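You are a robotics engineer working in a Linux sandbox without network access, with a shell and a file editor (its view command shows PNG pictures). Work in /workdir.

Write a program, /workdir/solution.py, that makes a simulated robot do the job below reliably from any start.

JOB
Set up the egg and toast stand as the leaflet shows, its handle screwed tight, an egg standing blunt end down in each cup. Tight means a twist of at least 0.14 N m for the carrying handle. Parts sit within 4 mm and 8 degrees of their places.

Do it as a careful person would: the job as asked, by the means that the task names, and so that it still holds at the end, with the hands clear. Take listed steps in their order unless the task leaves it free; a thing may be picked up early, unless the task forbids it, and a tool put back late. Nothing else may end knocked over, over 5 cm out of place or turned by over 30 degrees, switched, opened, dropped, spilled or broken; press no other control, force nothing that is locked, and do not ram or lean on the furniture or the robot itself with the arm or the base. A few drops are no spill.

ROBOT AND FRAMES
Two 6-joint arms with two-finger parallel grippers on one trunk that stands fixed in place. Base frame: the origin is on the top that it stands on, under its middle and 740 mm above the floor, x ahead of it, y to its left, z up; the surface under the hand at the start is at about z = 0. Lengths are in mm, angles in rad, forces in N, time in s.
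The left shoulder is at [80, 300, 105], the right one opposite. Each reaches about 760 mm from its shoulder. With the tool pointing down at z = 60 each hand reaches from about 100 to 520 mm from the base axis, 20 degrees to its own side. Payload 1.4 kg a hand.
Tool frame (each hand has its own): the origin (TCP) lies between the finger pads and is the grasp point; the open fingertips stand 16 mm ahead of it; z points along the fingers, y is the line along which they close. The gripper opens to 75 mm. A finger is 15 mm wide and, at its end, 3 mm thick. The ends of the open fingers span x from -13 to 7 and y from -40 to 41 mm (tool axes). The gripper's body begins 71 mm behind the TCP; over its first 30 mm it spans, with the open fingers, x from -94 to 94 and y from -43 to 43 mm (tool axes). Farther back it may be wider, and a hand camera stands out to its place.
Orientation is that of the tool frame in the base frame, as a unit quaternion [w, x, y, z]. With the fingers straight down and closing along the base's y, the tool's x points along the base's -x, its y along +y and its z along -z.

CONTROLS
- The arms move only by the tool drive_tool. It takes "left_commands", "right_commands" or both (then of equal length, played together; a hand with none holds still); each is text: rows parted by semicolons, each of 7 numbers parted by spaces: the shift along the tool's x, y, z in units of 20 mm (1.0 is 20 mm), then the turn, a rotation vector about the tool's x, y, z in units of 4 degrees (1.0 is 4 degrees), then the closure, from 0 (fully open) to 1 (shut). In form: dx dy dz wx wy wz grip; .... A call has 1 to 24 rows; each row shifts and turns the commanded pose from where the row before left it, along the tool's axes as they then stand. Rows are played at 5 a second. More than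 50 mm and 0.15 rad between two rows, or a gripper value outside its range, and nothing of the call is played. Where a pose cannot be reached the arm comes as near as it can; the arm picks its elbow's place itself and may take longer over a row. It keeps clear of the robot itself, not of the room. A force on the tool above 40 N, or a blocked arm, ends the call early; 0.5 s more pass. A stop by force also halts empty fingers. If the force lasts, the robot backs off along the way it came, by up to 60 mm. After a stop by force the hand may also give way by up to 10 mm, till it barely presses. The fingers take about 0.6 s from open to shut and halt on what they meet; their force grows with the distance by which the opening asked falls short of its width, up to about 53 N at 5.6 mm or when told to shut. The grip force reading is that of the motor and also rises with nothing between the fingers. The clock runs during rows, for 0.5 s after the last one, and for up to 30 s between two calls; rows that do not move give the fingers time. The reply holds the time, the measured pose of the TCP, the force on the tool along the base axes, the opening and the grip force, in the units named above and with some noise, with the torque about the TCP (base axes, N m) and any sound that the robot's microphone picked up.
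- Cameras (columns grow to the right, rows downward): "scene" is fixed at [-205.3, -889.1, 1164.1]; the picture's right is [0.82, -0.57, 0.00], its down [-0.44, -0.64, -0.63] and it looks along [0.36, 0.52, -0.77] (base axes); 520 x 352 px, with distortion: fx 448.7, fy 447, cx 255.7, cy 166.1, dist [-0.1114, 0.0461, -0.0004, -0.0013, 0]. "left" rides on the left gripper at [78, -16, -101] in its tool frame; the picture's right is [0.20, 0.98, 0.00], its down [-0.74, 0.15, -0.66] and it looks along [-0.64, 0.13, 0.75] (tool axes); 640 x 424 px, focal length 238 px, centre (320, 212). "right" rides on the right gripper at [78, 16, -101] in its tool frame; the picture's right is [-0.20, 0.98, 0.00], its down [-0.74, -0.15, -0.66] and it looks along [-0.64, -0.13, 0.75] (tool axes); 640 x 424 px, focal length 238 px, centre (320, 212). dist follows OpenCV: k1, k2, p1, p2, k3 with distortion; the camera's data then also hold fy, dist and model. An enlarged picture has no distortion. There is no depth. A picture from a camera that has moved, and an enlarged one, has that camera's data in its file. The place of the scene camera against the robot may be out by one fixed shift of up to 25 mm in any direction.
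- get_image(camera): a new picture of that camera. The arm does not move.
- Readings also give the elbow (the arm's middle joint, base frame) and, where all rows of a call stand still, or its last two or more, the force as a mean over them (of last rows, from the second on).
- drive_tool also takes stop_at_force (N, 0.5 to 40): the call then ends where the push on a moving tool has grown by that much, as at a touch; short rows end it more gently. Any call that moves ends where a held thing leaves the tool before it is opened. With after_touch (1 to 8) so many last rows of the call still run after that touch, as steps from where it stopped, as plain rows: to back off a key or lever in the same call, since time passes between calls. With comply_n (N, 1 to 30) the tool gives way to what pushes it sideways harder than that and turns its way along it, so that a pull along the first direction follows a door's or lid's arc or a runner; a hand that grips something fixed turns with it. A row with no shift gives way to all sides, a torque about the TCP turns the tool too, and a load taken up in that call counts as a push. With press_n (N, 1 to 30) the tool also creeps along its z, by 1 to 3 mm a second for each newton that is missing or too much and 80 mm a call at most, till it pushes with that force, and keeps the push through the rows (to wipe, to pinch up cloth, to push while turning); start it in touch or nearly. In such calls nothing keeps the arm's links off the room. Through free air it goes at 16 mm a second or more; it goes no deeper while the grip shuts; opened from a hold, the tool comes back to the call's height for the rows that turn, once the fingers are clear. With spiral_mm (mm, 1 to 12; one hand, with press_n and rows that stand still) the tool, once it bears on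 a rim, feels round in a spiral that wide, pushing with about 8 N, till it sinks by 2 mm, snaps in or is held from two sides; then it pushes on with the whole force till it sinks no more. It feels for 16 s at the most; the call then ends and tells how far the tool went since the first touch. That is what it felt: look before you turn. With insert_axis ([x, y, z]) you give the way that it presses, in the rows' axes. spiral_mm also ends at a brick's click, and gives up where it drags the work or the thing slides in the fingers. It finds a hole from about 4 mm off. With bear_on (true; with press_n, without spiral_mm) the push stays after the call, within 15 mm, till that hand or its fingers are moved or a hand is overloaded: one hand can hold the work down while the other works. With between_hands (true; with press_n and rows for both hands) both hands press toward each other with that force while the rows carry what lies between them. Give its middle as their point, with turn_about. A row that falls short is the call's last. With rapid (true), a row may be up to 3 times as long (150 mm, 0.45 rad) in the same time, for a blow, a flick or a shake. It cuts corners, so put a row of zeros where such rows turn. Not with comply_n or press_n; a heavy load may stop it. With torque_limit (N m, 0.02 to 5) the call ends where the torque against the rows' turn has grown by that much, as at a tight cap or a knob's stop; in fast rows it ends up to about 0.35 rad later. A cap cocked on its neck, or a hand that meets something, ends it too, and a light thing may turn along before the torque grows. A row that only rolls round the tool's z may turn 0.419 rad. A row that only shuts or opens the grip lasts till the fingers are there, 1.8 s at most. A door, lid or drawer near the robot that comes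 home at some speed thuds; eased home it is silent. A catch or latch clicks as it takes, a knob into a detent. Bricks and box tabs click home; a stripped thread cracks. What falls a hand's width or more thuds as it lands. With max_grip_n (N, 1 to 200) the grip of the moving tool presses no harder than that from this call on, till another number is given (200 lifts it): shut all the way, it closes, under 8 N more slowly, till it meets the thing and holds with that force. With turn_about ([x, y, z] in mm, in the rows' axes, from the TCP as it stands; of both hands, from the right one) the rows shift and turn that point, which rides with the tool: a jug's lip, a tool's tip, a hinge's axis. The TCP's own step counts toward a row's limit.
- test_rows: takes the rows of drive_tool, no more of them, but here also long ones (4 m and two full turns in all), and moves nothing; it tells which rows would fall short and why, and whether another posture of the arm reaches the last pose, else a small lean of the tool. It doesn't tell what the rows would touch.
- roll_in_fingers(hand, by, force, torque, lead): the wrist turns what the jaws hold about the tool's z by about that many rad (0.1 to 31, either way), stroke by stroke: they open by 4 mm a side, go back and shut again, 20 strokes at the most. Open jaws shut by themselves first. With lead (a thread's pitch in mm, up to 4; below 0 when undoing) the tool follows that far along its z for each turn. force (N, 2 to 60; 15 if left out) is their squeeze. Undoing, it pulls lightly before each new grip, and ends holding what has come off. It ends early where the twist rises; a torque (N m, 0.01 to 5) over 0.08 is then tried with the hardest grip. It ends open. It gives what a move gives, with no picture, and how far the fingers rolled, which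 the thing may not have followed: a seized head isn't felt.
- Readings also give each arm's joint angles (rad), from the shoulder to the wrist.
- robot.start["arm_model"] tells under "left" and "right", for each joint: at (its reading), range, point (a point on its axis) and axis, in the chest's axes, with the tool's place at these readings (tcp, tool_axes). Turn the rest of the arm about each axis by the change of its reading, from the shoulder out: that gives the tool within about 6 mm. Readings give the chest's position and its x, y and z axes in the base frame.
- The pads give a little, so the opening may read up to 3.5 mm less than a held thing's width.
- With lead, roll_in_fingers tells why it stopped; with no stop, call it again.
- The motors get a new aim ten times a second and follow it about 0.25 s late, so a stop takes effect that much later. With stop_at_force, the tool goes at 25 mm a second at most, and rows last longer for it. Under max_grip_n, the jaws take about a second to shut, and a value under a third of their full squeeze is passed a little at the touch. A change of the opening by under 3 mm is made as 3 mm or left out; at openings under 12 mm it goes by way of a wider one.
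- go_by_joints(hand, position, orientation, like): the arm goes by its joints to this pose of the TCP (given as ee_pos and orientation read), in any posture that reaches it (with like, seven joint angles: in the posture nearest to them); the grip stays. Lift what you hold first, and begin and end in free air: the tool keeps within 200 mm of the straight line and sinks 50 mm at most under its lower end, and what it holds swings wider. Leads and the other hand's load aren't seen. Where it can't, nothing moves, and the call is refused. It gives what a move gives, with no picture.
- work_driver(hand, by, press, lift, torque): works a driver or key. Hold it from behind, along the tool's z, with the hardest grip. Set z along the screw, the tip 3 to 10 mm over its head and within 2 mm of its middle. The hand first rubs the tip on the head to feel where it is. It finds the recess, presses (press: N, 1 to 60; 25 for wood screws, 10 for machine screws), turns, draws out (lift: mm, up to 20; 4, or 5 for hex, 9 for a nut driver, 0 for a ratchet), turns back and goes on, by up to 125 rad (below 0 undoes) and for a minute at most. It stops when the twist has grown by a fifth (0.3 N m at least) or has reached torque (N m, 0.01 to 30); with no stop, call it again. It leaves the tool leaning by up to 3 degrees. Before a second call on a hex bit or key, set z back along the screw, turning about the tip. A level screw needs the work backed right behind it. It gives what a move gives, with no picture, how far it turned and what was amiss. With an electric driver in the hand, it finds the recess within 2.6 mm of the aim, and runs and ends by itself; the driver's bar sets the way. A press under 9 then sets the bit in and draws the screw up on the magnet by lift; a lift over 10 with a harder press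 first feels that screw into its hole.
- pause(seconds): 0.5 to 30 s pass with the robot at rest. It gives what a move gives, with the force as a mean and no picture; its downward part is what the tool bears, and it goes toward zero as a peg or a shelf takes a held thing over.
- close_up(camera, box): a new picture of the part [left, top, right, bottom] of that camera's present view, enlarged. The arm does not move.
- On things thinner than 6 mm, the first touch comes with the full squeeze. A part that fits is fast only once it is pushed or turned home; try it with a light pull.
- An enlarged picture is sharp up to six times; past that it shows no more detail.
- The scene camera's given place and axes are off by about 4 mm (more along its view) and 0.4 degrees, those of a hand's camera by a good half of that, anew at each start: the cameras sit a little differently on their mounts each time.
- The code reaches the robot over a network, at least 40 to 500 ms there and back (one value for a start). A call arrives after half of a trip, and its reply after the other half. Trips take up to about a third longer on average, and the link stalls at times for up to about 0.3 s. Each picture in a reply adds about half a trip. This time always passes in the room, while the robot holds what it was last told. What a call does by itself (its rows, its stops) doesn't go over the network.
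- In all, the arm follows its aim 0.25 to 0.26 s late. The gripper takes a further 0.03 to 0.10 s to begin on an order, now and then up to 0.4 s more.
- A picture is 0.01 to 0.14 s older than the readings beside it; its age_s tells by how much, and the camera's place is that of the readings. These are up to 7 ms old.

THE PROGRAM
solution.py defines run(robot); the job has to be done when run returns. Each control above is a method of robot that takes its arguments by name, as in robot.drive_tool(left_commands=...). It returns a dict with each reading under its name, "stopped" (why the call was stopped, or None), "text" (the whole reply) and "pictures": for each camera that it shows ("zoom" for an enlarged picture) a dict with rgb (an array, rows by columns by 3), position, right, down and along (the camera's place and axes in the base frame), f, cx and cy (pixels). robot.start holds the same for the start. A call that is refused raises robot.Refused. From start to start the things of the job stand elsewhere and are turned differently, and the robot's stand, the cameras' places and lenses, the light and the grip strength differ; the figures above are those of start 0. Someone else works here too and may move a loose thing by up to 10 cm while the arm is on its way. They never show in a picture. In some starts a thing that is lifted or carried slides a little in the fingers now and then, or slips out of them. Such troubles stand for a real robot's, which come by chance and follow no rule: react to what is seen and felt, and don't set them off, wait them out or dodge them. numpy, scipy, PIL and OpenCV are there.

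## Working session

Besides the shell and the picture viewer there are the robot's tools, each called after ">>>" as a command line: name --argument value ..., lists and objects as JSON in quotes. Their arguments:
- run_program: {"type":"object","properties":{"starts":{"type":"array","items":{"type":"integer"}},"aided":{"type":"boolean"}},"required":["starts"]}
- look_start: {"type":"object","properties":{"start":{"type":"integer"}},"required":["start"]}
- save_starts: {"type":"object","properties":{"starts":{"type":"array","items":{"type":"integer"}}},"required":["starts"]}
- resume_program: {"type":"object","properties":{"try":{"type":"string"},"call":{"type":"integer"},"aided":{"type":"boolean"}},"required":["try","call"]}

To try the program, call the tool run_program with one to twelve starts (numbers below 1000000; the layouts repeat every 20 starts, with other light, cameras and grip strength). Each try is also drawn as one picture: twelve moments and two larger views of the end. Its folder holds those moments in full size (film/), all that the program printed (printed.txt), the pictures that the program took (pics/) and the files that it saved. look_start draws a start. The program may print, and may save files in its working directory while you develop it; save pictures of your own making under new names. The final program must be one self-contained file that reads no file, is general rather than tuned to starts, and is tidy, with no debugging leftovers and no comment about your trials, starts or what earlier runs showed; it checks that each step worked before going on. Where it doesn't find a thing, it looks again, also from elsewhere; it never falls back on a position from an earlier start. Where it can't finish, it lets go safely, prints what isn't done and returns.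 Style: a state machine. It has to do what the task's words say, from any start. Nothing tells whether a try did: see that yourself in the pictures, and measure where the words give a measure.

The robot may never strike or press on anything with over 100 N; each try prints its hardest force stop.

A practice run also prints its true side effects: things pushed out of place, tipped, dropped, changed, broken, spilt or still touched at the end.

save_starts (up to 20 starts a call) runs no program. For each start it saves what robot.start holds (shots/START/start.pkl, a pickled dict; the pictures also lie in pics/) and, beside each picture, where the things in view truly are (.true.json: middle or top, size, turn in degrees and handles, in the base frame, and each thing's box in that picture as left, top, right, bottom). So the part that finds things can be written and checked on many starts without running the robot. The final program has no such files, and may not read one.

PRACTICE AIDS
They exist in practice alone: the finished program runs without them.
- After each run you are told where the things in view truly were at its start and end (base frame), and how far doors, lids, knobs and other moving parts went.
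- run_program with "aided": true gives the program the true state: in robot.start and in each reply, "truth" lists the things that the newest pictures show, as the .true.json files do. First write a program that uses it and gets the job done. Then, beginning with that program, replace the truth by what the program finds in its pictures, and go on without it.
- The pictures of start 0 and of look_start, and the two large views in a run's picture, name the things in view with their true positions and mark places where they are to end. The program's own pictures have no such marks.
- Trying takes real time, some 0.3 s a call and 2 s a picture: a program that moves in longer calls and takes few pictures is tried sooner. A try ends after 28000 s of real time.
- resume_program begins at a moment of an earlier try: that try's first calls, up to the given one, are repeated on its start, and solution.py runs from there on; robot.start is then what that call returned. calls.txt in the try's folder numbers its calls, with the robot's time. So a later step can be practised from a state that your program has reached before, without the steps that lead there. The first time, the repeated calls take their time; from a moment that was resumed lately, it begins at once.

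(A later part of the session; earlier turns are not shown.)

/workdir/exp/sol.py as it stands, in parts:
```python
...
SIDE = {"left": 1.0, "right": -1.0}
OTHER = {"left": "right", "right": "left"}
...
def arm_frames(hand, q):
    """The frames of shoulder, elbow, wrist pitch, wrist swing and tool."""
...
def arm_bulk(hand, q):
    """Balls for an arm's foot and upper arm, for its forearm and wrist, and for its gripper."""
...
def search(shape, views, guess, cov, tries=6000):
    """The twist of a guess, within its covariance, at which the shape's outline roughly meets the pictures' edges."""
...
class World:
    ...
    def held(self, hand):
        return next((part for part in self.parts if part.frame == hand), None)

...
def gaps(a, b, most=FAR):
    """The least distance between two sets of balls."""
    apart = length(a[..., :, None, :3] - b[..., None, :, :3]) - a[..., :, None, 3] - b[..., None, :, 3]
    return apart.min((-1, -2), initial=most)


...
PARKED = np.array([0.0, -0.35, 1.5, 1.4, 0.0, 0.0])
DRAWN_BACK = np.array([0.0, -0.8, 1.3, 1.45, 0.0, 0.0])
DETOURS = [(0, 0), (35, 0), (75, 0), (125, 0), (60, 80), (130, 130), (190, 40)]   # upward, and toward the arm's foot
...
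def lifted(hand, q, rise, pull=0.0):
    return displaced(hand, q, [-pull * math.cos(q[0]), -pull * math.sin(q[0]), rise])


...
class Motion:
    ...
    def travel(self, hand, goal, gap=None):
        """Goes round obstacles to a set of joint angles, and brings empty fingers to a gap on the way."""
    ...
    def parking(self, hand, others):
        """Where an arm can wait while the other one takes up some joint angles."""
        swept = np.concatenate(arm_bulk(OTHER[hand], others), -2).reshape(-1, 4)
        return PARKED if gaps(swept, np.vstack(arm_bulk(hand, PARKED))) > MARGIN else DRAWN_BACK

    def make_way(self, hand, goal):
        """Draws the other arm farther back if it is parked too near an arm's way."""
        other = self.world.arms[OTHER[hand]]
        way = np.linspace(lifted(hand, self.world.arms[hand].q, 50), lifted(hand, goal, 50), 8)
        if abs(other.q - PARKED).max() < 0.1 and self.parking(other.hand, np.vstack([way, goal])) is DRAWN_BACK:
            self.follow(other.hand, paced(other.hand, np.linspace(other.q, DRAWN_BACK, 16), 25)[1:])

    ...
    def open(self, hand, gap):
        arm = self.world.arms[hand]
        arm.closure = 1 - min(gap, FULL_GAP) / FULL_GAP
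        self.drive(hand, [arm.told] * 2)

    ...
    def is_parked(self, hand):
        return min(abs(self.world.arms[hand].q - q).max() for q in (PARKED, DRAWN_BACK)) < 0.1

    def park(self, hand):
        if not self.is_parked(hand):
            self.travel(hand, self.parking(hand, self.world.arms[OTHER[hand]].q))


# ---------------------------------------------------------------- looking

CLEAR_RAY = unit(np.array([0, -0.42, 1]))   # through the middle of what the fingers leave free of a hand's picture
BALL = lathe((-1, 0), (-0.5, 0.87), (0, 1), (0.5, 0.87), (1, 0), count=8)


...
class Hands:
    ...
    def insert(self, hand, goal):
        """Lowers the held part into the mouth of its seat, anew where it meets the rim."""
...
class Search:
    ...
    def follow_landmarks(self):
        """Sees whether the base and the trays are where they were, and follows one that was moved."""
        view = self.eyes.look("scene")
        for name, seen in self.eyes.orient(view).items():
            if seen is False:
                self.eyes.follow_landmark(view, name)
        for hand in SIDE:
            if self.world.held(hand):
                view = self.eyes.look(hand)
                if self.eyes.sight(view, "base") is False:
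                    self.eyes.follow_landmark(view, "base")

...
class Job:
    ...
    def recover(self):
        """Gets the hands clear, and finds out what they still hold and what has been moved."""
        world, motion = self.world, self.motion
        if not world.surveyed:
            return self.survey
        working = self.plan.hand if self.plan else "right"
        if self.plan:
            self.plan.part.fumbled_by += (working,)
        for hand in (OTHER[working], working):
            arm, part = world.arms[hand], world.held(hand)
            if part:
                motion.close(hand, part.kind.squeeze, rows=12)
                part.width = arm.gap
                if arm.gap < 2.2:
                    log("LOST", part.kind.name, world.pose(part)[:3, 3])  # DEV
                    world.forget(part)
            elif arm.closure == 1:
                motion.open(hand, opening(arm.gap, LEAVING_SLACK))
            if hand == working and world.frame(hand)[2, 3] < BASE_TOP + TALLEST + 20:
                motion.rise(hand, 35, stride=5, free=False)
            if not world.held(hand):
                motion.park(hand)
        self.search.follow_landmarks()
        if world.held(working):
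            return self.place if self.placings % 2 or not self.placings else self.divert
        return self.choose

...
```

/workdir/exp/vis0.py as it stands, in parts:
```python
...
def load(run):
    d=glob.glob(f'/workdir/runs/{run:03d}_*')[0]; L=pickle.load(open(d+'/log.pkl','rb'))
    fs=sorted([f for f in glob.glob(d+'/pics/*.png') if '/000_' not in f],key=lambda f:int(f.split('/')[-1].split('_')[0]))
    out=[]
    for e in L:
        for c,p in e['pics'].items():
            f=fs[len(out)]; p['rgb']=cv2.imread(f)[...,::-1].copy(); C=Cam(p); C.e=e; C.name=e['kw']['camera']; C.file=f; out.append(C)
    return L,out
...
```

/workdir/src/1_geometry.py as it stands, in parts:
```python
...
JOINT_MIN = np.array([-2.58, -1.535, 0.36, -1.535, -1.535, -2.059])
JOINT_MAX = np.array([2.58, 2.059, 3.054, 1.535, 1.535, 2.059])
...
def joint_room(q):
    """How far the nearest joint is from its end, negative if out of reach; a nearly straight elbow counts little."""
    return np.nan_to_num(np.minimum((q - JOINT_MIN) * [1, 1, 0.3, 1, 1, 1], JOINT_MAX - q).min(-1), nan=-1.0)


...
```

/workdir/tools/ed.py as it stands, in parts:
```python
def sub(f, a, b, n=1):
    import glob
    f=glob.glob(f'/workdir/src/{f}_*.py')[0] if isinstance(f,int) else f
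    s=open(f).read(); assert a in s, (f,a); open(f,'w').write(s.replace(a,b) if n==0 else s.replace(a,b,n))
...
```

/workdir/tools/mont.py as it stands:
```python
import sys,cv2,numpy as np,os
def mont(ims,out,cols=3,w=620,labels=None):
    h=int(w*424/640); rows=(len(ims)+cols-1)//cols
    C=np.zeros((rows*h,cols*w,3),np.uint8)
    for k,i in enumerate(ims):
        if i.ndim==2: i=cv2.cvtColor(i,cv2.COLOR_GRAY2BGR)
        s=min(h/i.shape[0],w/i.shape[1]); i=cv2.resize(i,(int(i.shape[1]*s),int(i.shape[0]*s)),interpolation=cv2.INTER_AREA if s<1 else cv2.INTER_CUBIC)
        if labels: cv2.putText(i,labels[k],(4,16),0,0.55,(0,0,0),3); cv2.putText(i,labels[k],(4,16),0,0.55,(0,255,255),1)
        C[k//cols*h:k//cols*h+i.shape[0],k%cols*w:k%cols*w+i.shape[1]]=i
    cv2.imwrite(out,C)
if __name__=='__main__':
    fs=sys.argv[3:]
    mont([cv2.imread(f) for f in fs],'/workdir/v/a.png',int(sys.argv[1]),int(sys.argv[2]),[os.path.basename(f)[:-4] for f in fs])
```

```bash
cd /workdir && cat > /tmp/d.py <<'E'
import sys; sys.path.insert(0,'/workdir/tools')
from rp import *
from sol import *
np.set_printoptions(precision=2,suppress=True,linewidth=150)
Q={h:[] for h in SIDE}
for d in sorted(glob.glob('/workdir/runs/01[7-9]*')+glob.glob('/workdir/runs/02*')):
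    try: start,calls=pickle.load(open(d+'/calls.pkl','rb'))
    except Exception: continue
    for n,k,r in calls:
        if isinstance(r,str) or n!='drive_tool': continue
        for h in SIDE:
            if h+'_commands' in k and r[h+'_finger_gap']<48 and r[h+'_grasp_force']>3:
                Q[h].append(np.delete(r[h+'_joint angles'],2))
for h in SIDE:
    q=np.array(Q[h]); q=np.vstack([q,[lifted(h,x,50) for x in q[::3]]]); B=np.concatenate(arm_bulk(h,q),-2)
    print(h,len(q))
    for c in ([0,-.35,1.5,1.4],[0,-.8,1.3,1.45],[0,-.6,1.5,1.4],[0,-.55,1.25,1.2],[0,-.4,1.0,1.3],[0,-.3,.85,1.45],[0,-.2,.65,1.5],[0,-.4,1.0,.9]):
        c=np.r_[c,0,0.]; g=gaps(B,np.vstack(arm_bulk(OTHER[h],c)),200); F=arm_frames(OTHER[h],c)
        print('  ',c[:4],'wrist r',round(F[3][0,3]-60),'tcp',F[4][:3,3],'gap',np.percentile(g,[0,0.5,2,10]))
E
OMP_NUM_THREADS=1 python3 /tmp/d.py | cut -c1-200; python3 tools/sum.py 21 27 | head -c 2500
```

```text
left 287
   [ 0.   -0.35  1.5   1.4 ] wrist r 170 tcp [ 286.08 -300.    283.84] gap [200. 200. 200. 200.]
   [ 0.   -0.8   1.3   1.45] wrist r -36 tcp [ 162.36 -300.    402.88] gap [200. 200. 200. 200.]
   [ 0.  -0.6  1.5  1.4] wrist r 81 tcp [ 235.43 -300.    329.27] gap [200. 200. 200. 200.]
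   [ 0.   -0.55  1.25  1.2 ] wrist r 64 tcp [ 267.12 -300.    436.78] gap [200. 200. 200. 200.]
   [ 0.  -0.4  1.   1.3] wrist r 76 tcp [ 279.18 -300.    464.92] gap [200. 200. 200. 200.]
   [ 0.   -0.3   0.85  1.45] wrist r 86 tcp [ 279.08 -300.    457.43] gap [200. 200. 200. 200.]
   [ 0.   -0.2   0.65  1.5 ] wrist r 89 tcp [ 287.03 -300.    480.62] gap [200. 200. 200. 200.]
   [ 0.  -0.4  1.   0.9] wrist r 80 tcp [ 308.82 -300.    557.35] gap [200. 200. 200. 200.]
right 4992
   [ 0.   -0.35  1.5   1.4 ] wrist r 170 tcp [286.08 300.   283.84] gap [ -4.67  28.99 107.16 200.  ]
   [ 0.   -0.8   1.3   1.45] wrist r -36 tcp [162.36 300.   402.88] gap [ 33.71 109.72 195.84 200.  ]
   [ 0.  -0.6  1.5  1.4] wrist r 81 tcp [235.43 300.   329.27] gap [ -3.79  46.05 137.71 200.  ]
   [ 0.   -0.55  1.25  1.2 ] wrist r 64 tcp [267.12 300.   436.78] gap [ 48.26  86.52 168.87 200.  ]
   [ 0.  -0.4  1.   1.3] wrist r 76 tcp [279.18 300.   464.92] gap [ 58.78 102.76 182.   200.  ]
   [ 0.   -0.3   0.85  1.45] wrist r 86 tcp [279.08 300.   457.43] gap [ 56.33 100.27 178.36 200.  ]
   [ 0.   -0.2   0.65  1.5 ] wrist r 89 tcp [287.03 300.   480.62] gap [ 65.1  113.   190.43 200.  ]
   [ 0.  -0.4  1.   0.9] wrist r 80 tcp [308.82 300.   557.35] gap [ 84.69 128.7  200.   200.  ]
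021_start27
 | 19 handle R15 ..hTssssssss (0.48,0.44) 0.1,-0.2,0° | 126 hoop R24* W...h..hT..h..hT | 181 hoop R8 W..hT  1.3,0.3,1° | 213 hoop Rw48 W.hT  0.4,-0.7,0° | 239 hoop R44 W.hT  0.8,-0.8,1° | 274 hoop Rw48 W.h....hT  0.7,-0.7,0° | 313 salt R10 .hT  0.5,-1.2,0° | 334 cup R8 ...hT  1.4,-0.6,2° | 357 cup R0 ...h....hT  0.5,-0.4,2° | 392 cup R8 
  402 660s   ! drive_tool ['heard: thud', 'stopped in row 7 (right hand): the held thing left the tool; the commanded pose is now the measured one']
  403 661s SETBACK the right arm was stopped: stopped in row 7 (right hand): the held thing left the tool; the commanded pose is now the measured one
  404 664s LOST cup [269.9 -574.3 134.0]
  413 684s FALLEN cup [288.1 -596.0 25.6] 74.93 28.79 [0.90 0.67 0.74] #250
   | 413 cup R50 
  423 710s   ! drive_tool ['stopped in row 5 (right hand): the held thing left the tool; the commanded pose is now the measured one']
  424 711s   ! go_by_joints ['stopped (right hand): the held thing left the tool; the commanded pose is now the measured one']
  424 711s SETBACK the right arm was stopped: stopped in row 5 (right hand): the held thing left the tool; the commanded pose is now the measured one
  425 714s LOST cup [268.9 -602.8 45.9]
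  437 742s FALLEN cup [283.0 -609.0 25.9] 1.47 120.94 [0.91 0.72 0.92] #292
   | 437 cup R8 ....hT  0.7,-0.2,2° | 464 cup R24 .h.hT  1.2,0.6,1° | 486 egg R0 ...hT  0.8,-0.1,1° | 510 egg R8 ..hT  1.4,-0.1,3° | 534 egg R8 .hT  0.9,0.0,1° | 554 egg R0 .hT  1.0,0.9,2° | 574 spoon R15 ..h..hTW....hT  1.0,-0.6,2° | 615 spoon R15 ..hT  1.7,-0.5,2° | 640 spoon R15 .hTW..hT.h..hT..hT...hT.hT  2.9,1.9,3° | 714 spoon R25 ..hT  1.4,-0.1,2°
  754 1223s FINAL xxxxxxxxxxxxxxxxxx worst 2.2 0.9 4 4
  754 1223s real 1495 s, cpu 116 s
```

View /workdir/runs/021_start46/film/11_408s.png

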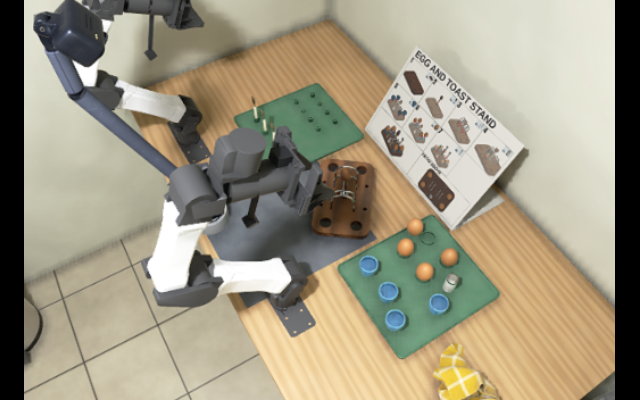

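```bash
cd /workdir; cat tools/ed.py; cat tools/build.sh; cat exp/devhead.py exp/devtail.py | head -c 6000
```

```text
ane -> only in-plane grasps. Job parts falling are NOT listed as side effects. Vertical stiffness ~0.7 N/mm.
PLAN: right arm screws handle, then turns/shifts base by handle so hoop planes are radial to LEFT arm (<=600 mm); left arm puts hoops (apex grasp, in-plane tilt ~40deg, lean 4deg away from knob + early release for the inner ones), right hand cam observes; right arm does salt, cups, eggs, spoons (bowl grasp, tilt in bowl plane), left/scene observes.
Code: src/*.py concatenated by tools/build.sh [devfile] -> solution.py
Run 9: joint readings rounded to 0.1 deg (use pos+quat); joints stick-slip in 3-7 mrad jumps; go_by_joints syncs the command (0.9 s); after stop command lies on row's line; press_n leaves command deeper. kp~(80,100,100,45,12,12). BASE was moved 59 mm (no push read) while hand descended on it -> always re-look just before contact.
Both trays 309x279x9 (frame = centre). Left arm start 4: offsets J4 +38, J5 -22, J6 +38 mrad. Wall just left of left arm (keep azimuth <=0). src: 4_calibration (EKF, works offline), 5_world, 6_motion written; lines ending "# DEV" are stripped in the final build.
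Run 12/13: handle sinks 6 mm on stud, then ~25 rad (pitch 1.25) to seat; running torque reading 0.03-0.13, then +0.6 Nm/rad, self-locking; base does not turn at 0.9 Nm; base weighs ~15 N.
Resume: RESUME=("12:11",call) in an exp file (call must be a state boundary, "==" lines in log.txt) + resume_program. SKIP=(kinds) skips steps. tools/fits.py run cols width ids draws logged fits; tools/tw.py truth_job(layout); tools/planall.py.
def sub(f, a, b, n=1):
    import glob
    f=glob.glob(f'/workdir/src/{f}_*.py')[0] if isinstance(f,int) else f
    s=open(f).read(); assert a in s, (f,a); open(f,'w').write(s.replace(a,b) if n==0 else s.replace(a,b,n))
def between(f,a,b,new):
    import glob
    f=glob.glob(f'/workdir/src/{f}_*.py')[0] if isinstance(f,int) else f
    s=open(f).read(); i=s.index(a); j=s.index(b,i) if b else len(s); open(f,'w').write(s[:i]+new+s[j:])
#!/bin/bash
# dev build: tools/build.sh [experiment files]; clean build: tools/build.sh final
cd /workdir
if [ "$1" = final ]; then cat src/[0-9]*.py | grep -v '# DEV$' > solution.py
else cat src/[0-9]*.py exp/devhead.py "$@" > exp/sol.py; cat exp/sol.py exp/devtail.py > solution.py; fi
python3 -m py_compile solution.py


# ---- development only
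import pickle, time, traceback
np.set_printoptions(precision=1, suppress=True, linewidth=200)
DEV = dict(lines=[], calls=[], fits=[], t=0.0, truth=None, pics=0)
def log(*items, fit=None):
    def f(x):
        if isinstance(x, np.ndarray): return '[' + ' '.join(('%.2f' if abs(x).max(initial=0) < 3 else '%.1f') % v for v in x.ravel()) + ']'
        return '%.2f' % x if isinstance(x, (float, np.floating)) else str(x)
    line = '%d %.0fs ' % (len(DEV['calls']), DEV['t']) + ' '.join(map(f, items))
    if fit:
        line += ' #%d' % len(DEV['fits'])
        DEV['fits'].append((line, [(v.number, Outline(fit[0].shape, fit[0].pose, v).uv.astype(np.float32), Outline(fit[0].shape, fit[0].pose @ inverse(twist(fit[0].x)), v).uv.astype(np.float32)) for v in fit[1]]))
    DEV['lines'].append(line)
_view_init = View.__init__
def _view_new(self, camera, picture):
    _view_init(self, camera, picture); self.number = picture.get('number', camera)
View.__init__ = _view_new
class Recorder:
    def __init__(self, robot):
        self.robot, self.start, self.Refused = robot, robot.start, robot.Refused
    @staticmethod
    def slim(r):
        return dict(r, pictures={c: {k: v for k, v in p.items() if k != 'rgb'} for c, p in r.get('pictures', {}).items()})
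    def __getattr__(self, name):
        if name.startswith('__'): raise AttributeError(name)
        def call(**kw):
            try:
                r = getattr(self.robot, name)(**kw)
            except self.Refused as e:
                DEV['calls'].append((name, kw, str(e))); log('REFUSED', name, e); raise
            for p in r.get('pictures', {}).values():
                p['number'] = DEV['pics']; DEV['pics'] += 1
            DEV['calls'].append((name, kw, self.slim(r))); DEV['t'] = r.get('time', DEV['t'])
            if r.get('pictures') and r.get('truth'): DEV['truth'] = r['truth']
            if not r.get('pictures'):
                ex = [l for l in r['text'].split('\n') if not l.startswith(('left_', 'right_', 'chest', 'time', 'truth', 'stops so far')) and 'joints allow' not in l]
                if ex: log('  !', name, ex)
            return r
        return call
DEV['snaps'] = {}
SKIP = (); DROPS = {}; DEV['drops'] = {}
def dev_drop(hands, hand, when):
    """own fault injection: DROPS = {(kind, 'lift'|'carry', nth): tool offset or None}"""
    part = hands.world.held(hand); key = (part.kind.name, when); n = DEV['drops'][key] = DEV['drops'].get(key, 0) + 1
    if (*key, n) in DROPS:
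        m, move = hands.motion, DROPS[(*key, n)]
        if move is not None:
            m.rise(hand, move[2]); T = hands.world.frame(hand)
            m.slide(hand, shift([move[0], move[1], 0]) @ turned_about(T, T[:3, 3], np.array(move[3:], float)), stride=15)
        log('DROP', part.kind.name, hands.world.pose(part)[:3, 3]); m.open(hand, part.width + 9); m.close(hand, part.kind.squeeze, 8)
def dev_state(job, state):
    w = job.world
    if state.__name__ == 'choose':
        for i, s in enumerate(w.seats):
            if (s.kind.name in SKIP or i in SKIP) and not s.done: s.tries = 99
    class P(pickle.Pickler):
        def persistent_id(self, o): return o.name if isinstance(o, Kind) else o.__name__ if isinstance(o, type) and globals().get(o.__name__) is o and o.__module__ == __name__ else None
    import io; f = io.BytesIO()
    P(f).dump((w.__dict__, {k: v for k, v in job.__dict__.items() if k not in ('robot', 'world', 'motion', 'eyes', 'hands', 'search')}, DEV['drops']))
    DEV['snaps'].setdefault(len(DEV['calls']), (state.__name__, f.getvalue()))
def dev_restore(job, s):
    class U(pickle.Unpickler):
        def persistent_load(self, name): return KINDS.get(name) or globals()[name]
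    import io; world, rest, DEV['drops'] = U(io.BytesIO(s[1])).load(); w = job.world
    w.calibration.__dict__.update(world.pop('calibration').__dict__); w.__dict__.update(world); job.__dict__.update(rest)
    for seat in w.seats: seat.tries %= 99
    return getattr(job, s[0])
def dev_begin(job):
    DEV['job'] = job
    if 'snap' in DEV: return dev_restore(job, DEV['snap'])


_run = run
def run(robot):
    t = time.time(); c = time.process_time(); rec = Recorder(robot)
    if 'RESUME' in globals():
        import sys; sys.path.insert(0, '/workdir/tools')
        import rp
        old = rp.Replay(RESUME[0]); rec.start = old.start; DEV['calls'] = old.calls[:RESUME[1]]
        DEV['pics'] = sum(len(r['pictures']) for _, _, r in DEV['calls'] if not isinstance(r, str))
        DEV['snaps'] = {k: v for k, v in pickle.load(open(old.d + '/snaps.pkl', 'rb')).items() if k <= RESUME[1]}; DEV['snap'] = DEV['snaps'][RESUME[1]]
        pickle.dump(old.P[:DEV['pics']], open('before.pkl', 'wb'))
    try:
        _run(rec)
    except BaseException:
        log(traceback.format_exc()); print(traceback.format_exc()[-200:])
    finally:
        log('real %.0f s, cpu %.0f s' % (time.time() - t, time.process_time() - c))
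        open('log.txt', 'w').write('\n'.join(DEV['lines']) + '\n')
        pickle.dump((Recorder.slim(rec.start), DEV['calls']), open('calls.pkl', 'wb'))
        pickle.dump(DEV['fits'], open('fits.pkl', 'wb')); pickle.dump(DEV['snaps'], open('snaps.pkl', 'wb'))
```

```bash
cd /workdir && cat > /tmp/e.py <<'E'
import sys; sys.path.insert(0,'/workdir/tools')
from ed import *
sub(6,'DRAWN_BACK = np.array([0.0, -0.8, 1.3, 1.45, 0.0, 0.0])','PARKED_HIGH = np.array([0.0, -0.4, 1.0, 1.3, 0.0, 0.0])')
sub(6,'DRAWN_BACK','PARKED_HIGH',0)
sub(6,'"""Draws the other arm farther back if it is parked too near an arm\'s way."""','"""Raises the other arm if it is parked too near an arm\'s way."""')
sub(1,'''    """How far the nearest joint is from its end, negative if out of reach; a nearly straight elbow counts little."""
    return np.nan_to_num(np.minimum((q - JOINT_MIN) * [1, 1, 0.3, 1, 1, 1], JOINT_MAX - q).min(-1), nan=-1.0)''',
'''    """How far the nearest joint is from its end, negative if out of reach; a nearly straight elbow counts little."""
    return np.nan_to_num(np.minimum((q - JOINT_MIN) * [1, 1, 0.2, 1, 1, 1], JOINT_MAX - q).min(-1), nan=-1.0)''')
sub(6,'''    def park(self, hand):
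        if not self.is_parked(hand):
            self.travel(hand, self.parking(hand, self.world.arms[OTHER[hand]].q))
''','''    def park(self, hand):
        if not self.is_parked(hand):
            self.travel(hand, self.parking(hand, self.world.arms[OTHER[hand]].q))

    def clear_away(self, hand):
        """Parks an empty hand, if it has a free way."""
        with suppress(NoWay):
            if not self.world.held(hand):
                self.park(hand)
''')
sub(9,'''            if not world.held(hand):
                motion.park(hand)
        self.search.follow_landmarks()''','''            motion.clear_away(hand)
        motion.clear_away(OTHER[working])
        self.search.follow_landmarks()''')
sub(9,'''        for hand in SIDE:
            self.motion.park(hand)
        return self.report''','''        for hand in (*SIDE, *SIDE):
            self.motion.clear_away(hand)
        return self.report''')
E
python3 /tmp/e.py; sed -n 1,30p src/1_geometry.py
```

```text
"""Sets up the egg and toast stand in the leaflet's order: handle, hoops, salt pot, cups, eggs, spoons.

Lengths are in mm and angles in rad. Poses are 4x4 matrices in the robot's base frame.
"""
import copy
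import math
from dataclasses import dataclass, replace

import cv2
import numpy as np
from scipy import ndimage
from scipy.spatial import ConvexHull, KDTree
from scipy.spatial.transform import Rotation

# ---------------------------------------------------------------- poses

DEG = math.pi / 180
X, Y, Z = np.eye(3)


def unit(v):
    return v / np.maximum(np.linalg.norm(v, axis=-1, keepdims=True), 1e-9)


def length(v):
    return np.linalg.norm(v, axis=-1)


def wrap(angle, period=2 * math.pi):
    return (angle + period / 2) % period - period / 2
```

```bash
cd /workdir && sed -i 's/^import math$/import math\nfrom contextlib import suppress/' src/1_geometry.py && tools/build.sh && python3 tools/lint.py && (OMP_NUM_THREADS=1 timeout 550 python3 tools/planall.py 0 1 2 3 4 5 6 7 8 9 > /tmp/p1.txt 2>&1 & OMP_NUM_THREADS=1 timeout 550 python3 tools/planall.py 10 11 12 13 14 15 16 17 18 19 > /tmp/p2.txt 2>&1; wait; cat /tmp/p1.txt /tmp/p2.txt | cut -c1-260 | head -c 6000)
```

```text
unused: ['force']
unused local contact {'tilt'}
attr? outline mean 226
2234 lines; longest 133
0  R20:2 | Rw36*b:5 R8:5 Rw48:6 L52:13 Rw52:8 | R10:7 | R8:3 | R0:8 | R5:3 R15:3 R25:3 R40:5 worst 1.3s 6s
1  R5:1 | R8*b:3 R8:5 R12*b:4 R8:5 R20:5 R28:7 | R10:6 | R8:5 | R8:8 | R5:2 R15:2 R15:2 R10:2 worst 1.3s 6s
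2  R10:2 | R8:9 Rw48:5 L32:7 L32:6 | R0:4 | R8:2 | R0:7 | R5:2 R15:2 R20:3 R35:4 worst 1.5s 6s
3 [1] R10:1 | R20*b:4 R8:5 Rw48:5 R32:7 R48:9 | R40:7 | XX | R0:8 | R0:2 R15:2 R10:2 R20:2 worst 1.4s 4s
4 [1] R20:2 | L28*b:5 R8:5 Rw48:5 L32:7 L28:6 | R0:5 | XX | R8:8 | R15:3 R15:3 R25:3 R40:4 worst 1.5s 5s
5  R25:3 | Rw32:11 Lw48:6 R48:9 Lw44:7 | R40:4 | R0:3 | R8:8 | R15:4 R10:5 R25:5 L40:4 worst 0.9s 5s
6  R30:3 | Lw52:9 Rw52:6 L28:6 L32:6 | R0:4 | R8:3 | R0:8 | R15:3 L30:4 R25:4 R35:4 worst 1.5s 5s
7  R15:2 | Rw32*b:5 R8:5 Rw48:5 R48:9 Rw52:7 | R0:5 | R24:3 | R8:8 | R15:2 R15:3 R15:2 R30:4 worst 1.3s 6s
8  R25:3 | Rw36*b:5 R8:5 Rw52:6 Rw52*b:8 R0:6 L48:9 | R0:5 | R24:3 | R8:8 | R15:3 R15:3 R25:3 R40:5 worst 1.3s 7s
9  R5:1 | R0:5 R8:6 R4:3 R8:4 | R10:6 | R8:2 | R0:7 | R10:2 R10:2 R5:2 R10:3 worst 1.0s 4s
10  R20:2 | Rw36*b:5 R8:5 Rw52:5 L36:7 L32:7 | R0:5 | R8:2 | R8:8 | R5:2 R15:2 R25:3 R35:4 worst 1.5s 6s
11  R10:1 | R8:7 Rw48:5 R20:6 Rw44:7 | R0:4 | R0:3 | R0:7 | R15:2 R15:3 R15:2 R25:3 worst 1.5s 5s
12  R15:2 | R24*b:4 R8:5 Rw48:5 R44:9 Rw48:7 | R0:5 | R24:3 | R8:8 | R5:2 R15:2 R15:2 R25:4 worst 1.3s 5s
13  R15:2 | R28*b:4 R8:5 Rw48:5 R48:9 Rw48:7 | R0:5 | R24:3 | R8:8 | R15:2 R15:3 R20:3 R30:4 worst 1.3s 5s
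14 [1] R5:1 | Lw52:7 Rw48:5 R24:5 R32:7 | R40:5 | XX | R0:7 | R10:2 R10:2 R15:3 R25:3 worst 1.3s 4s
15  R25:2 | Rw48*b:5 R8:5 Rw52:5 L32:6 L32:6 | R10:6 | R8:2 | R8:8 | R5:3 R15:3 R25:3 R40:4 worst 1.5s 5s
16  R20:2 | R28*b:5 R8:5 Rw48:5 L32:7 L28:6 | R10:4 | R24:3 | R8:8 | R15:2 R15:3 R20:3 R35:4 worst 1.6s 6s
17  R15:2 | Lw48:7 Rw40:7 Lw44:8 Rw40:8 | R40:5 | R0:3 | R8:8 | R15:3 R10:5 L35:5 R25:4 worst 0.9s 5s
18  R15:2 | R8:10 Rw48:5 L48:10 L32:6 | R0:4 | R8:2 | R0:8 | R15:2 R15:2 R25:4 R35:5 worst 1.5s 7s
19  R15:2 | Lw48:6 Rw40:7 Lw44:7 R36:7 | R10:4 | R8:2 | R0:8 | R5:3 R10:3 R20:3 R30:5 worst 1.0s 5s
```

>>> run_program --starts '[62,66,40,43,45,38]'

```text
start 62: the program ran to its end; ended at 1353 s after 792 calls; force stops 0; side effects: none; picture: runs/022_start62/film.png
truly, at the start (base frame, mm): cruet base middle [298.0, -197.0, 17.0], turned -164.0 degrees; toast hoop middle [361.0, 213.0, 47.0], turned -92.0 degrees; egg cup middle [193.0, -391.0, 25.0], turned -87.0 degrees; boiled egg middle [383.0, -384.0, 31.0], turned -87.0 degrees; egg spoon middle [188.0, 214.0, 57.0], turned -92.0 degrees; toast hoop middle [359.0, 168.0, 47.0], turned -92.0 degrees; egg cup middle [198.0, -474.0, 25.0], turned -87.0 degrees; boiled egg middle [305.0, -388.0, 31.0], turned -87.0 degrees; egg spoon middle [186.0, 154.0, 57.0], turned -92.0 degrees; toast hoop middle [358.0, 123.0, 47.0], turned -92.0 degrees; egg cup middle [211.0, -588.0, 25.0], turned 104.0 degrees; boiled egg middle [388.0, -464.0, 31.0], turned -87.0 degrees; egg spoon middle [184.0, 94.0, 57.0], turned -92.0 degrees; toast hoop middle [356.0, 78.0, 47.0], turned -92.0 degrees; egg cup middle [276.0, -549.0, 25.0], turned 5.0 degrees; boiled egg middle [310.0, -468.0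, 31.0], turned -87.0 degrees
truly, at the end (base frame, mm): cruet base middle [298.0, -197.0, 17.0], turned -164.0 degrees; toast hoop middle [344.0, -185.0, 51.0], turned -164.0 degrees; egg cup middle [398.0, -210.0, 29.0], turned -8.0 degrees; boiled egg middle [376.0, -134.0, 63.0], turned -26.0 degrees; egg spoon middle [277.0, -264.0, 61.0], turned -163.0 degrees; toast hoop middle [252.0, -210.0, 51.0], turned -164.0 degrees; egg cup middle [376.0, -134.0, 29.0], turned 78.0 degrees; boiled egg middle [198.0, -185.0, 63.0], turned 46.0 degrees; egg spoon middle [245.0, -152.0, 61.0], turned -163.0 degrees; toast hoop middle [274.0, -204.0, 51.0], turned -164.0 degrees; egg cup middle [198.0, -185.0, 29.0], turned -1.0 degrees; boiled egg middle [220.0, -262.0, 63.0], turned 170.0 degrees; egg spoon middle [350.0, -244.0, 61.0], turned -165.0 degrees; toast hoop middle [322.0, -190.0, 51.0], turned 16.0 degrees; egg cup middle [220.0, -261.0, 29.0], turned -68.0 degrees; boiled egg middle [399.0, -211.0, 63.0], turned -68.0 degrees
Setback: the cup or a part near it is not where it was
Setback: the base is not where it was
Setback: the base is not where it was
The stand is set up.

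start 66: the program ran to its end; ended at 1136 s after 697 calls; force stops 0; side effects: none; picture: runs/022_start66/film.png
truly, at the start (base frame, mm): cruet base middle [341.0, -132.0, 17.0], turned -128.0 degrees; toast hoop middle [443.0, 260.0, 47.0], turned -90.0 degrees; egg cup middle [273.0, -347.0, 25.0], turned -90.0 degrees; boiled egg middle [443.0, -314.0, 31.0], turned -174.0 degrees; egg spoon middle [270.0, 255.0, 57.0], turned -90.0 degrees; toast hoop middle [443.0, 215.0, 47.0], turned -90.0 degrees; egg cup middle [273.0, -430.0, 25.0], turned -90.0 degrees; boiled egg middle [385.0, -350.0, 31.0], turned -90.0 degrees; egg spoon middle [270.0, 195.0, 57.0], turned -90.0 degrees; toast hoop middle [443.0, 170.0, 47.0], turned -90.0 degrees; egg cup middle [246.0, -496.0, 25.0], turned 102.0 degrees; boiled egg middle [463.0, -430.0, 31.0], turned -90.0 degrees; egg spoon middle [270.0, 135.0, 57.0], turned -90.0 degrees; toast hoop middle [443.0, 125.0, 47.0], turned -90.0 degrees; egg cup middle [357.0, -517.0, 25.0], turned -90.0 degrees; boiled egg middle [385.0, -430.0, 31.0], turned -90.0 degrees
truly, at the end (base frame, mm): cruet base middle [341.0, -132.0, 17.0], turned -128.0 degrees; toast hoop middle [355.0, -115.0, 51.0], turned -128.0 degrees; egg cup middle [430.0, -83.0, 29.0], turned -98.0 degrees; boiled egg middle [366.0, -34.0, 63.0], turned -92.0 degrees; egg spoon middle [271.0, -126.0, 61.0], turned -128.0 degrees; toast hoop middle [369.0, -95.0, 51.0], turned -128.0 degrees; egg cup middle [314.0, -229.0, 29.0], turned -123.0 degrees; boiled egg middle [314.0, -230.0, 63.0], turned -159.0 degrees; egg spoon middle [364.0, -198.0, 61.0], turned -129.0 degrees; toast hoop middle [313.0, -169.0, 51.0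], turned -128.0 degrees; boiled egg middle [253.0, -180.0, 63.0], turned 157.0 degrees; egg spoon middle [318.0, -66.0, 61.0], turned -128.0 degrees; toast hoop middle [327.0, -151.0, 51.0], turned -128.0 degrees; egg cup middle [253.0, -180.0, 29.0], turned -38.0 degrees; boiled egg middle [430.0, -83.0, 63.0], turned -114.0 degrees; egg spoon middle [411.0, -139.0, 61.0], turned -128.0 degrees
Setback: the right arm was stopped: stopped in row 6 (right hand): the held thing left the tool; the commanded pose is now the measured one
Setback: something is in the way of the spoon
The stand is set up.

start 40: the program ran to its end; ended at 1302 s after 910 calls; force stops 0; side effects: none; picture: runs/022_start40/film.png
truly, at the start (base frame, mm): cruet base middle [367.0, -199.0, 17.0], turned 175.0 degrees; toast hoop middle [436.0, 212.0, 47.0], turned -92.0 degrees; egg cup middle [267.0, -386.0, 25.0], turned -92.0 degrees; boiled egg middle [457.0, -394.0, 31.0], turned -92.0 degrees; egg spoon middle [263.0, 213.0, 57.0], turned -92.0 degrees; toast hoop middle [435.0, 167.0, 47.0], turned -92.0 degrees; egg cup middle [265.0, -468.0, 25.0], turned -92.0 degrees; boiled egg middle [379.0, -392.0, 31.0], turned -92.0 degrees; egg spoon middle [261.0, 153.0, 57.0], turned -92.0 degrees; toast hoop middle [433.0, 122.0, 47.0], turned -92.0 degrees; egg cup middle [228.0, -562.0, 25.0], turned -155.0 degrees; boiled egg middle [455.0, -474.0, 31.0], turned -92.0 degrees; egg spoon middle [259.0, 93.0, 57.0], turned -92.0 degrees; toast hoop middle [432.0, 77.0, 47.0], turned -92.0 degrees; egg cup middle [323.0, -549.0, 25.0], turned -9.0 degrees; boiled egg middle [377.0, -472.0, 31.0], turned -92.0 degrees
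truly, at the end (base frame, mm): cruet base middle [367.0, -199.0, 17.0], turned 175.0 degrees; toast hoop middle [412.0, -203.0, 51.0], turned -5.0 degrees; egg cup middle [463.0, -167.0, 29.0], turned -112.0 degrees; boiled egg middle [277.0, -151.0, 63.0], turned 81.0 degrees; egg spoon middle [324.0, -255.0, 61.0], turned 176.0 degrees; toast hoop middle [316.0, -194.0, 51.0], turned 175.0 degrees; egg cup middle [455.0, -247.0, 29.0], turned -52.0 degrees; boiled egg middle [464.0, -167.0, 63.0], turned -112.0 degrees; egg spoon middle [334.0, -137.0, 61.0], turned 176.0 degrees; toast hoop middle [339.0, -197.0, 51.0], turned 175.0 degrees; egg cup middle [278.0, -152.0, 29.0], turned 19.0 degrees; boiled egg middle [271.0, -231.0, 64.0], turned -34.0 degrees; egg spoon middle [400.0, -261.0, 61.0], turned 176.0 degrees; toast hoop middle [391.0, -201.0, 51.0], turned 175.0 degrees; egg cup middle [271.0, -231.0, 29.0], turned 60.0 degrees; boiled egg middle [456.0, -247.0, 63.0], turned -75.0 degrees
Setback: the base is not where it was
Setback: the base is not where it was
Setback: the base is not where it was
The stand is set up.

start 43: the program ran to its end; ended at 1062 s after 758 calls; force stops 0; side effects: none; picture: runs/022_start43/film.png
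truly, at the start (base frame, mm): cruet base middle [311.0, -292.0, 17.0], turned 16.0 degrees; toast hoop middle [443.0, 110.0, 47.0], turned -90.0 degrees; egg cup middle [293.0, -463.0, 25.0], turned 171.0 degrees; boiled egg middle [463.0, -500.0, 31.0], turned -90.0 degrees; egg spoon middle [270.0, 105.0, 57.0], turned -90.0 degrees; toast hoop middle [443.0, 65.0, 47.0], turned -90.0 degrees; egg cup middle [273.0, -580.0, 25.0], turned -90.0 degrees; boiled egg middle [385.0, -500.0, 31.0], turned -90.0 degrees; egg spoon middle [270.0, 45.0, 57.0], turned -90.0 degrees; toast hoop middle [443.0, 20.0, 47.0], turned -90.0 degrees; egg cup middle [77.0, -516.0, 21.0], turned 138.0 degrees; boiled egg middle [463.0, -580.0, 31.0], turned -90.0 degrees; egg spoon middle [270.0, -15.0, 57.0], turned -90.0 degrees; toast hoop middle [443.0, -25.0, 47.0], turned -90.0 degrees; egg cup middle [357.0, -667.0, 25.0], turned -90.0 degrees; boiled egg middle [385.0, -580.0, 31.0], turned -90.0 degrees
truly, at the end (base frame, mm): cruet base middle [311.0, -292.0, 17.0], turned 16.0 degrees; toast hoop middle [262.0, -306.0, 51.0], turned -164.0 degrees; egg cup middle [389.0, -228.0, 29.0], turned -147.0 degrees; boiled egg middle [232.0, -355.0, 64.0], turned 76.0 degrees; egg spoon middle [258.0, -245.0, 61.0], turned -162.0 degrees; toast hoop middle [358.0, -278.0, 51.0], turned -164.0 degrees; egg cup middle [233.0, -355.0, 29.0], turned -134.0 degrees; boiled egg middle [411.0, -305.0, 63.0], turned -147.0 degrees; egg spoon middle [290.0, -359.0, 61.0], turned -164.0 degrees; toast hoop middle [288.0, -299.0, 51.0], turned -164.0 degrees; egg cup middle [411.0, -304.0, 29.0], turned -115.0 degrees; boiled egg middle [211.0, -279.0, 64.0], turned -14.0 degrees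; egg spoon middle [331.0, -225.0, 61.0], turned -164.0 degrees; toast hoop middle [335.0, -285.0, 51.0], turned -164.0 degrees; egg cup middle [211.0, -279.0, 29.0], turned -60.0 degrees; boiled egg middle [388.0, -228.0, 63.0], turned -107.0 degrees
Setback: the right arm was stopped: stopped in row 6 (right hand): the held thing left the tool; the commanded pose is now the measured one
Not done: spoon.

start 45: the program ran to its end; ended at 934 s after 683 calls; force stops 0; side effects: none; picture: runs/022_start45/film.png
truly, at the start (base frame, mm): cruet base middle [389.0, -189.0, 17.0], turned -66.0 degrees; toast hoop middle [443.0, 210.0, 47.0], turned -90.0 degrees; egg cup middle [273.0, -397.0, 25.0], turned -90.0 degrees; boiled egg middle [463.0, -400.0, 31.0], turned -90.0 degrees; egg spoon middle [270.0, 205.0, 57.0], turned -90.0 degrees; toast hoop middle [443.0, 165.0, 47.0], turned -90.0 degrees; egg cup middle [273.0, -480.0, 25.0], turned -90.0 degrees; boiled egg middle [385.0, -400.0, 31.0], turned -90.0 degrees; egg spoon middle [270.0, 145.0, 57.0], turned -90.0 degrees; toast hoop middle [443.0, 120.0, 47.0], turned -90.0 degrees; egg cup middle [162.0, -481.0, 21.0], turned -33.0 degrees; boiled egg middle [463.0, -480.0, 31.0], turned -90.0 degrees; egg spoon middle [270.0, 85.0, 57.0], turned -90.0 degrees; toast hoop middle [443.0, 75.0, 47.0], turned -90.0 degrees; egg cup middle [357.0, -567.0, 25.0], turned -90.0 degrees; boiled egg middle [385.0, -480.0, 31.0], turned -90.0 degrees
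truly, at the end (base frame, mm): cruet base middle [389.0, -189.0, 17.0], turned -66.0 degrees; toast hoop middle [378.0, -166.0, 51.0], turned -66.0 degrees; egg cup middle [388.0, -88.0, 29.0], turned -36.0 degrees; boiled egg middle [390.0, -290.0, 63.0], turned -158.0 degrees; egg spoon middle [319.0, -179.0, 61.0], turned -66.0 degrees; toast hoop middle [368.0, -142.0, 51.0], turned -66.0 degrees; egg cup middle [390.0, -290.0, 29.0], turned -111.0 degrees; boiled egg middle [464.0, -258.0, 63.0], turned -112.0 degrees; egg spoon middle [350.0, -247.0, 61.0], turned -66.0 degrees; toast hoop middle [408.0, -230.0, 51.0], turned -66.0 degrees; egg cup middle [464.0, -257.0, 29.0], turned 21.0 degrees; boiled egg middle [315.0, -121.0, 63.0], turned 40.0 degrees; egg spoon middle [427.0, -131.0, 61.0], turned -66.0 degrees; toast hoop middle [400.0, -212.0, 51.0], turned -67.0 degrees; egg cup middle [315.0, -121.0, 29.0], turned 55.0 degrees; boiled egg middle [387.0, -87.0, 64.0], turned -21.0 degrees
The stand is set up.

start 38: the program ran to its end; ended at 989 s after 703 calls; force stops 0; side effects: none; picture: runs/022_start38/film.png
truly, at the start (base frame, mm): cruet base middle [313.0, -188.0, 17.0], turned -12.0 degrees; toast hoop middle [426.0, 193.0, 47.0], turned -98.0 degrees; egg cup middle [262.0, -378.0, 25.0], turned -93.0 degrees; boiled egg middle [451.0, -392.0, 31.0], turned -93.0 degrees; egg spoon middle [254.0, 213.0, 57.0], turned -98.0 degrees; toast hoop middle [420.0, 149.0, 47.0], turned -98.0 degrees; egg cup middle [257.0, -461.0, 25.0], turned -93.0 degrees; boiled egg middle [374.0, -388.0, 31.0], turned -93.0 degrees; egg spoon middle [246.0, 154.0, 57.0], turned -98.0 degrees; toast hoop middle [414.0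, 104.0, 47.0], turned -98.0 degrees; egg cup middle [225.0, -527.0, 25.0], turned -30.0 degrees; boiled egg middle [447.0, -472.0, 31.0], turned -93.0 degrees; egg spoon middle [237.0, 94.0, 57.0], turned -98.0 degrees; toast hoop middle [407.0, 60.0, 47.0], turned -98.0 degrees; egg cup middle [366.0, -546.0, 25.0], turned -96.0 degrees; boiled egg middle [369.0, -467.0, 31.0], turned -93.0 degrees
truly, at the end (base frame, mm): cruet base middle [313.0, -188.0, 17.0], turned -12.0 degrees; toast hoop middle [357.0, -197.0, 51.0], turned 168.0 degrees; egg cup middle [412.0, -167.0, 29.0], turned 31.0 degrees; boiled egg middle [230.0, -130.0, 64.0], turned 12.0 degrees; egg spoon middle [264.0, -237.0, 61.0], turned 172.0 degrees; toast hoop middle [269.0, -178.0, 51.0], turned 168.0 degrees; egg cup middle [230.0, -130.0, 29.0], turned 60.0 degrees; boiled egg middle [396.0, -246.0, 63.0], turned -118.0 degrees; egg spoon middle [338.0, -253.0, 61.0], turned 169.0 degrees; toast hoop middle [291.0, -183.0, 51.0], turned 168.0 degrees; egg cup middle [395.0, -245.0, 29.0], turned 64.0 degrees; boiled egg middle [214.0, -208.0, 63.0], turned 3.0 degrees; egg spoon middle [288.0, -122.0, 61.0], turned 169.0 degrees; toast hoop middle [337.0, -192.0, 51.0], turned 169.0 degrees; egg cup middle [214.0, -208.0, 29.0], turned 102.0 degrees; boiled egg middle [412.0, -167.0, 63.0], turned -119.0 degrees
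The stand is set up.
```

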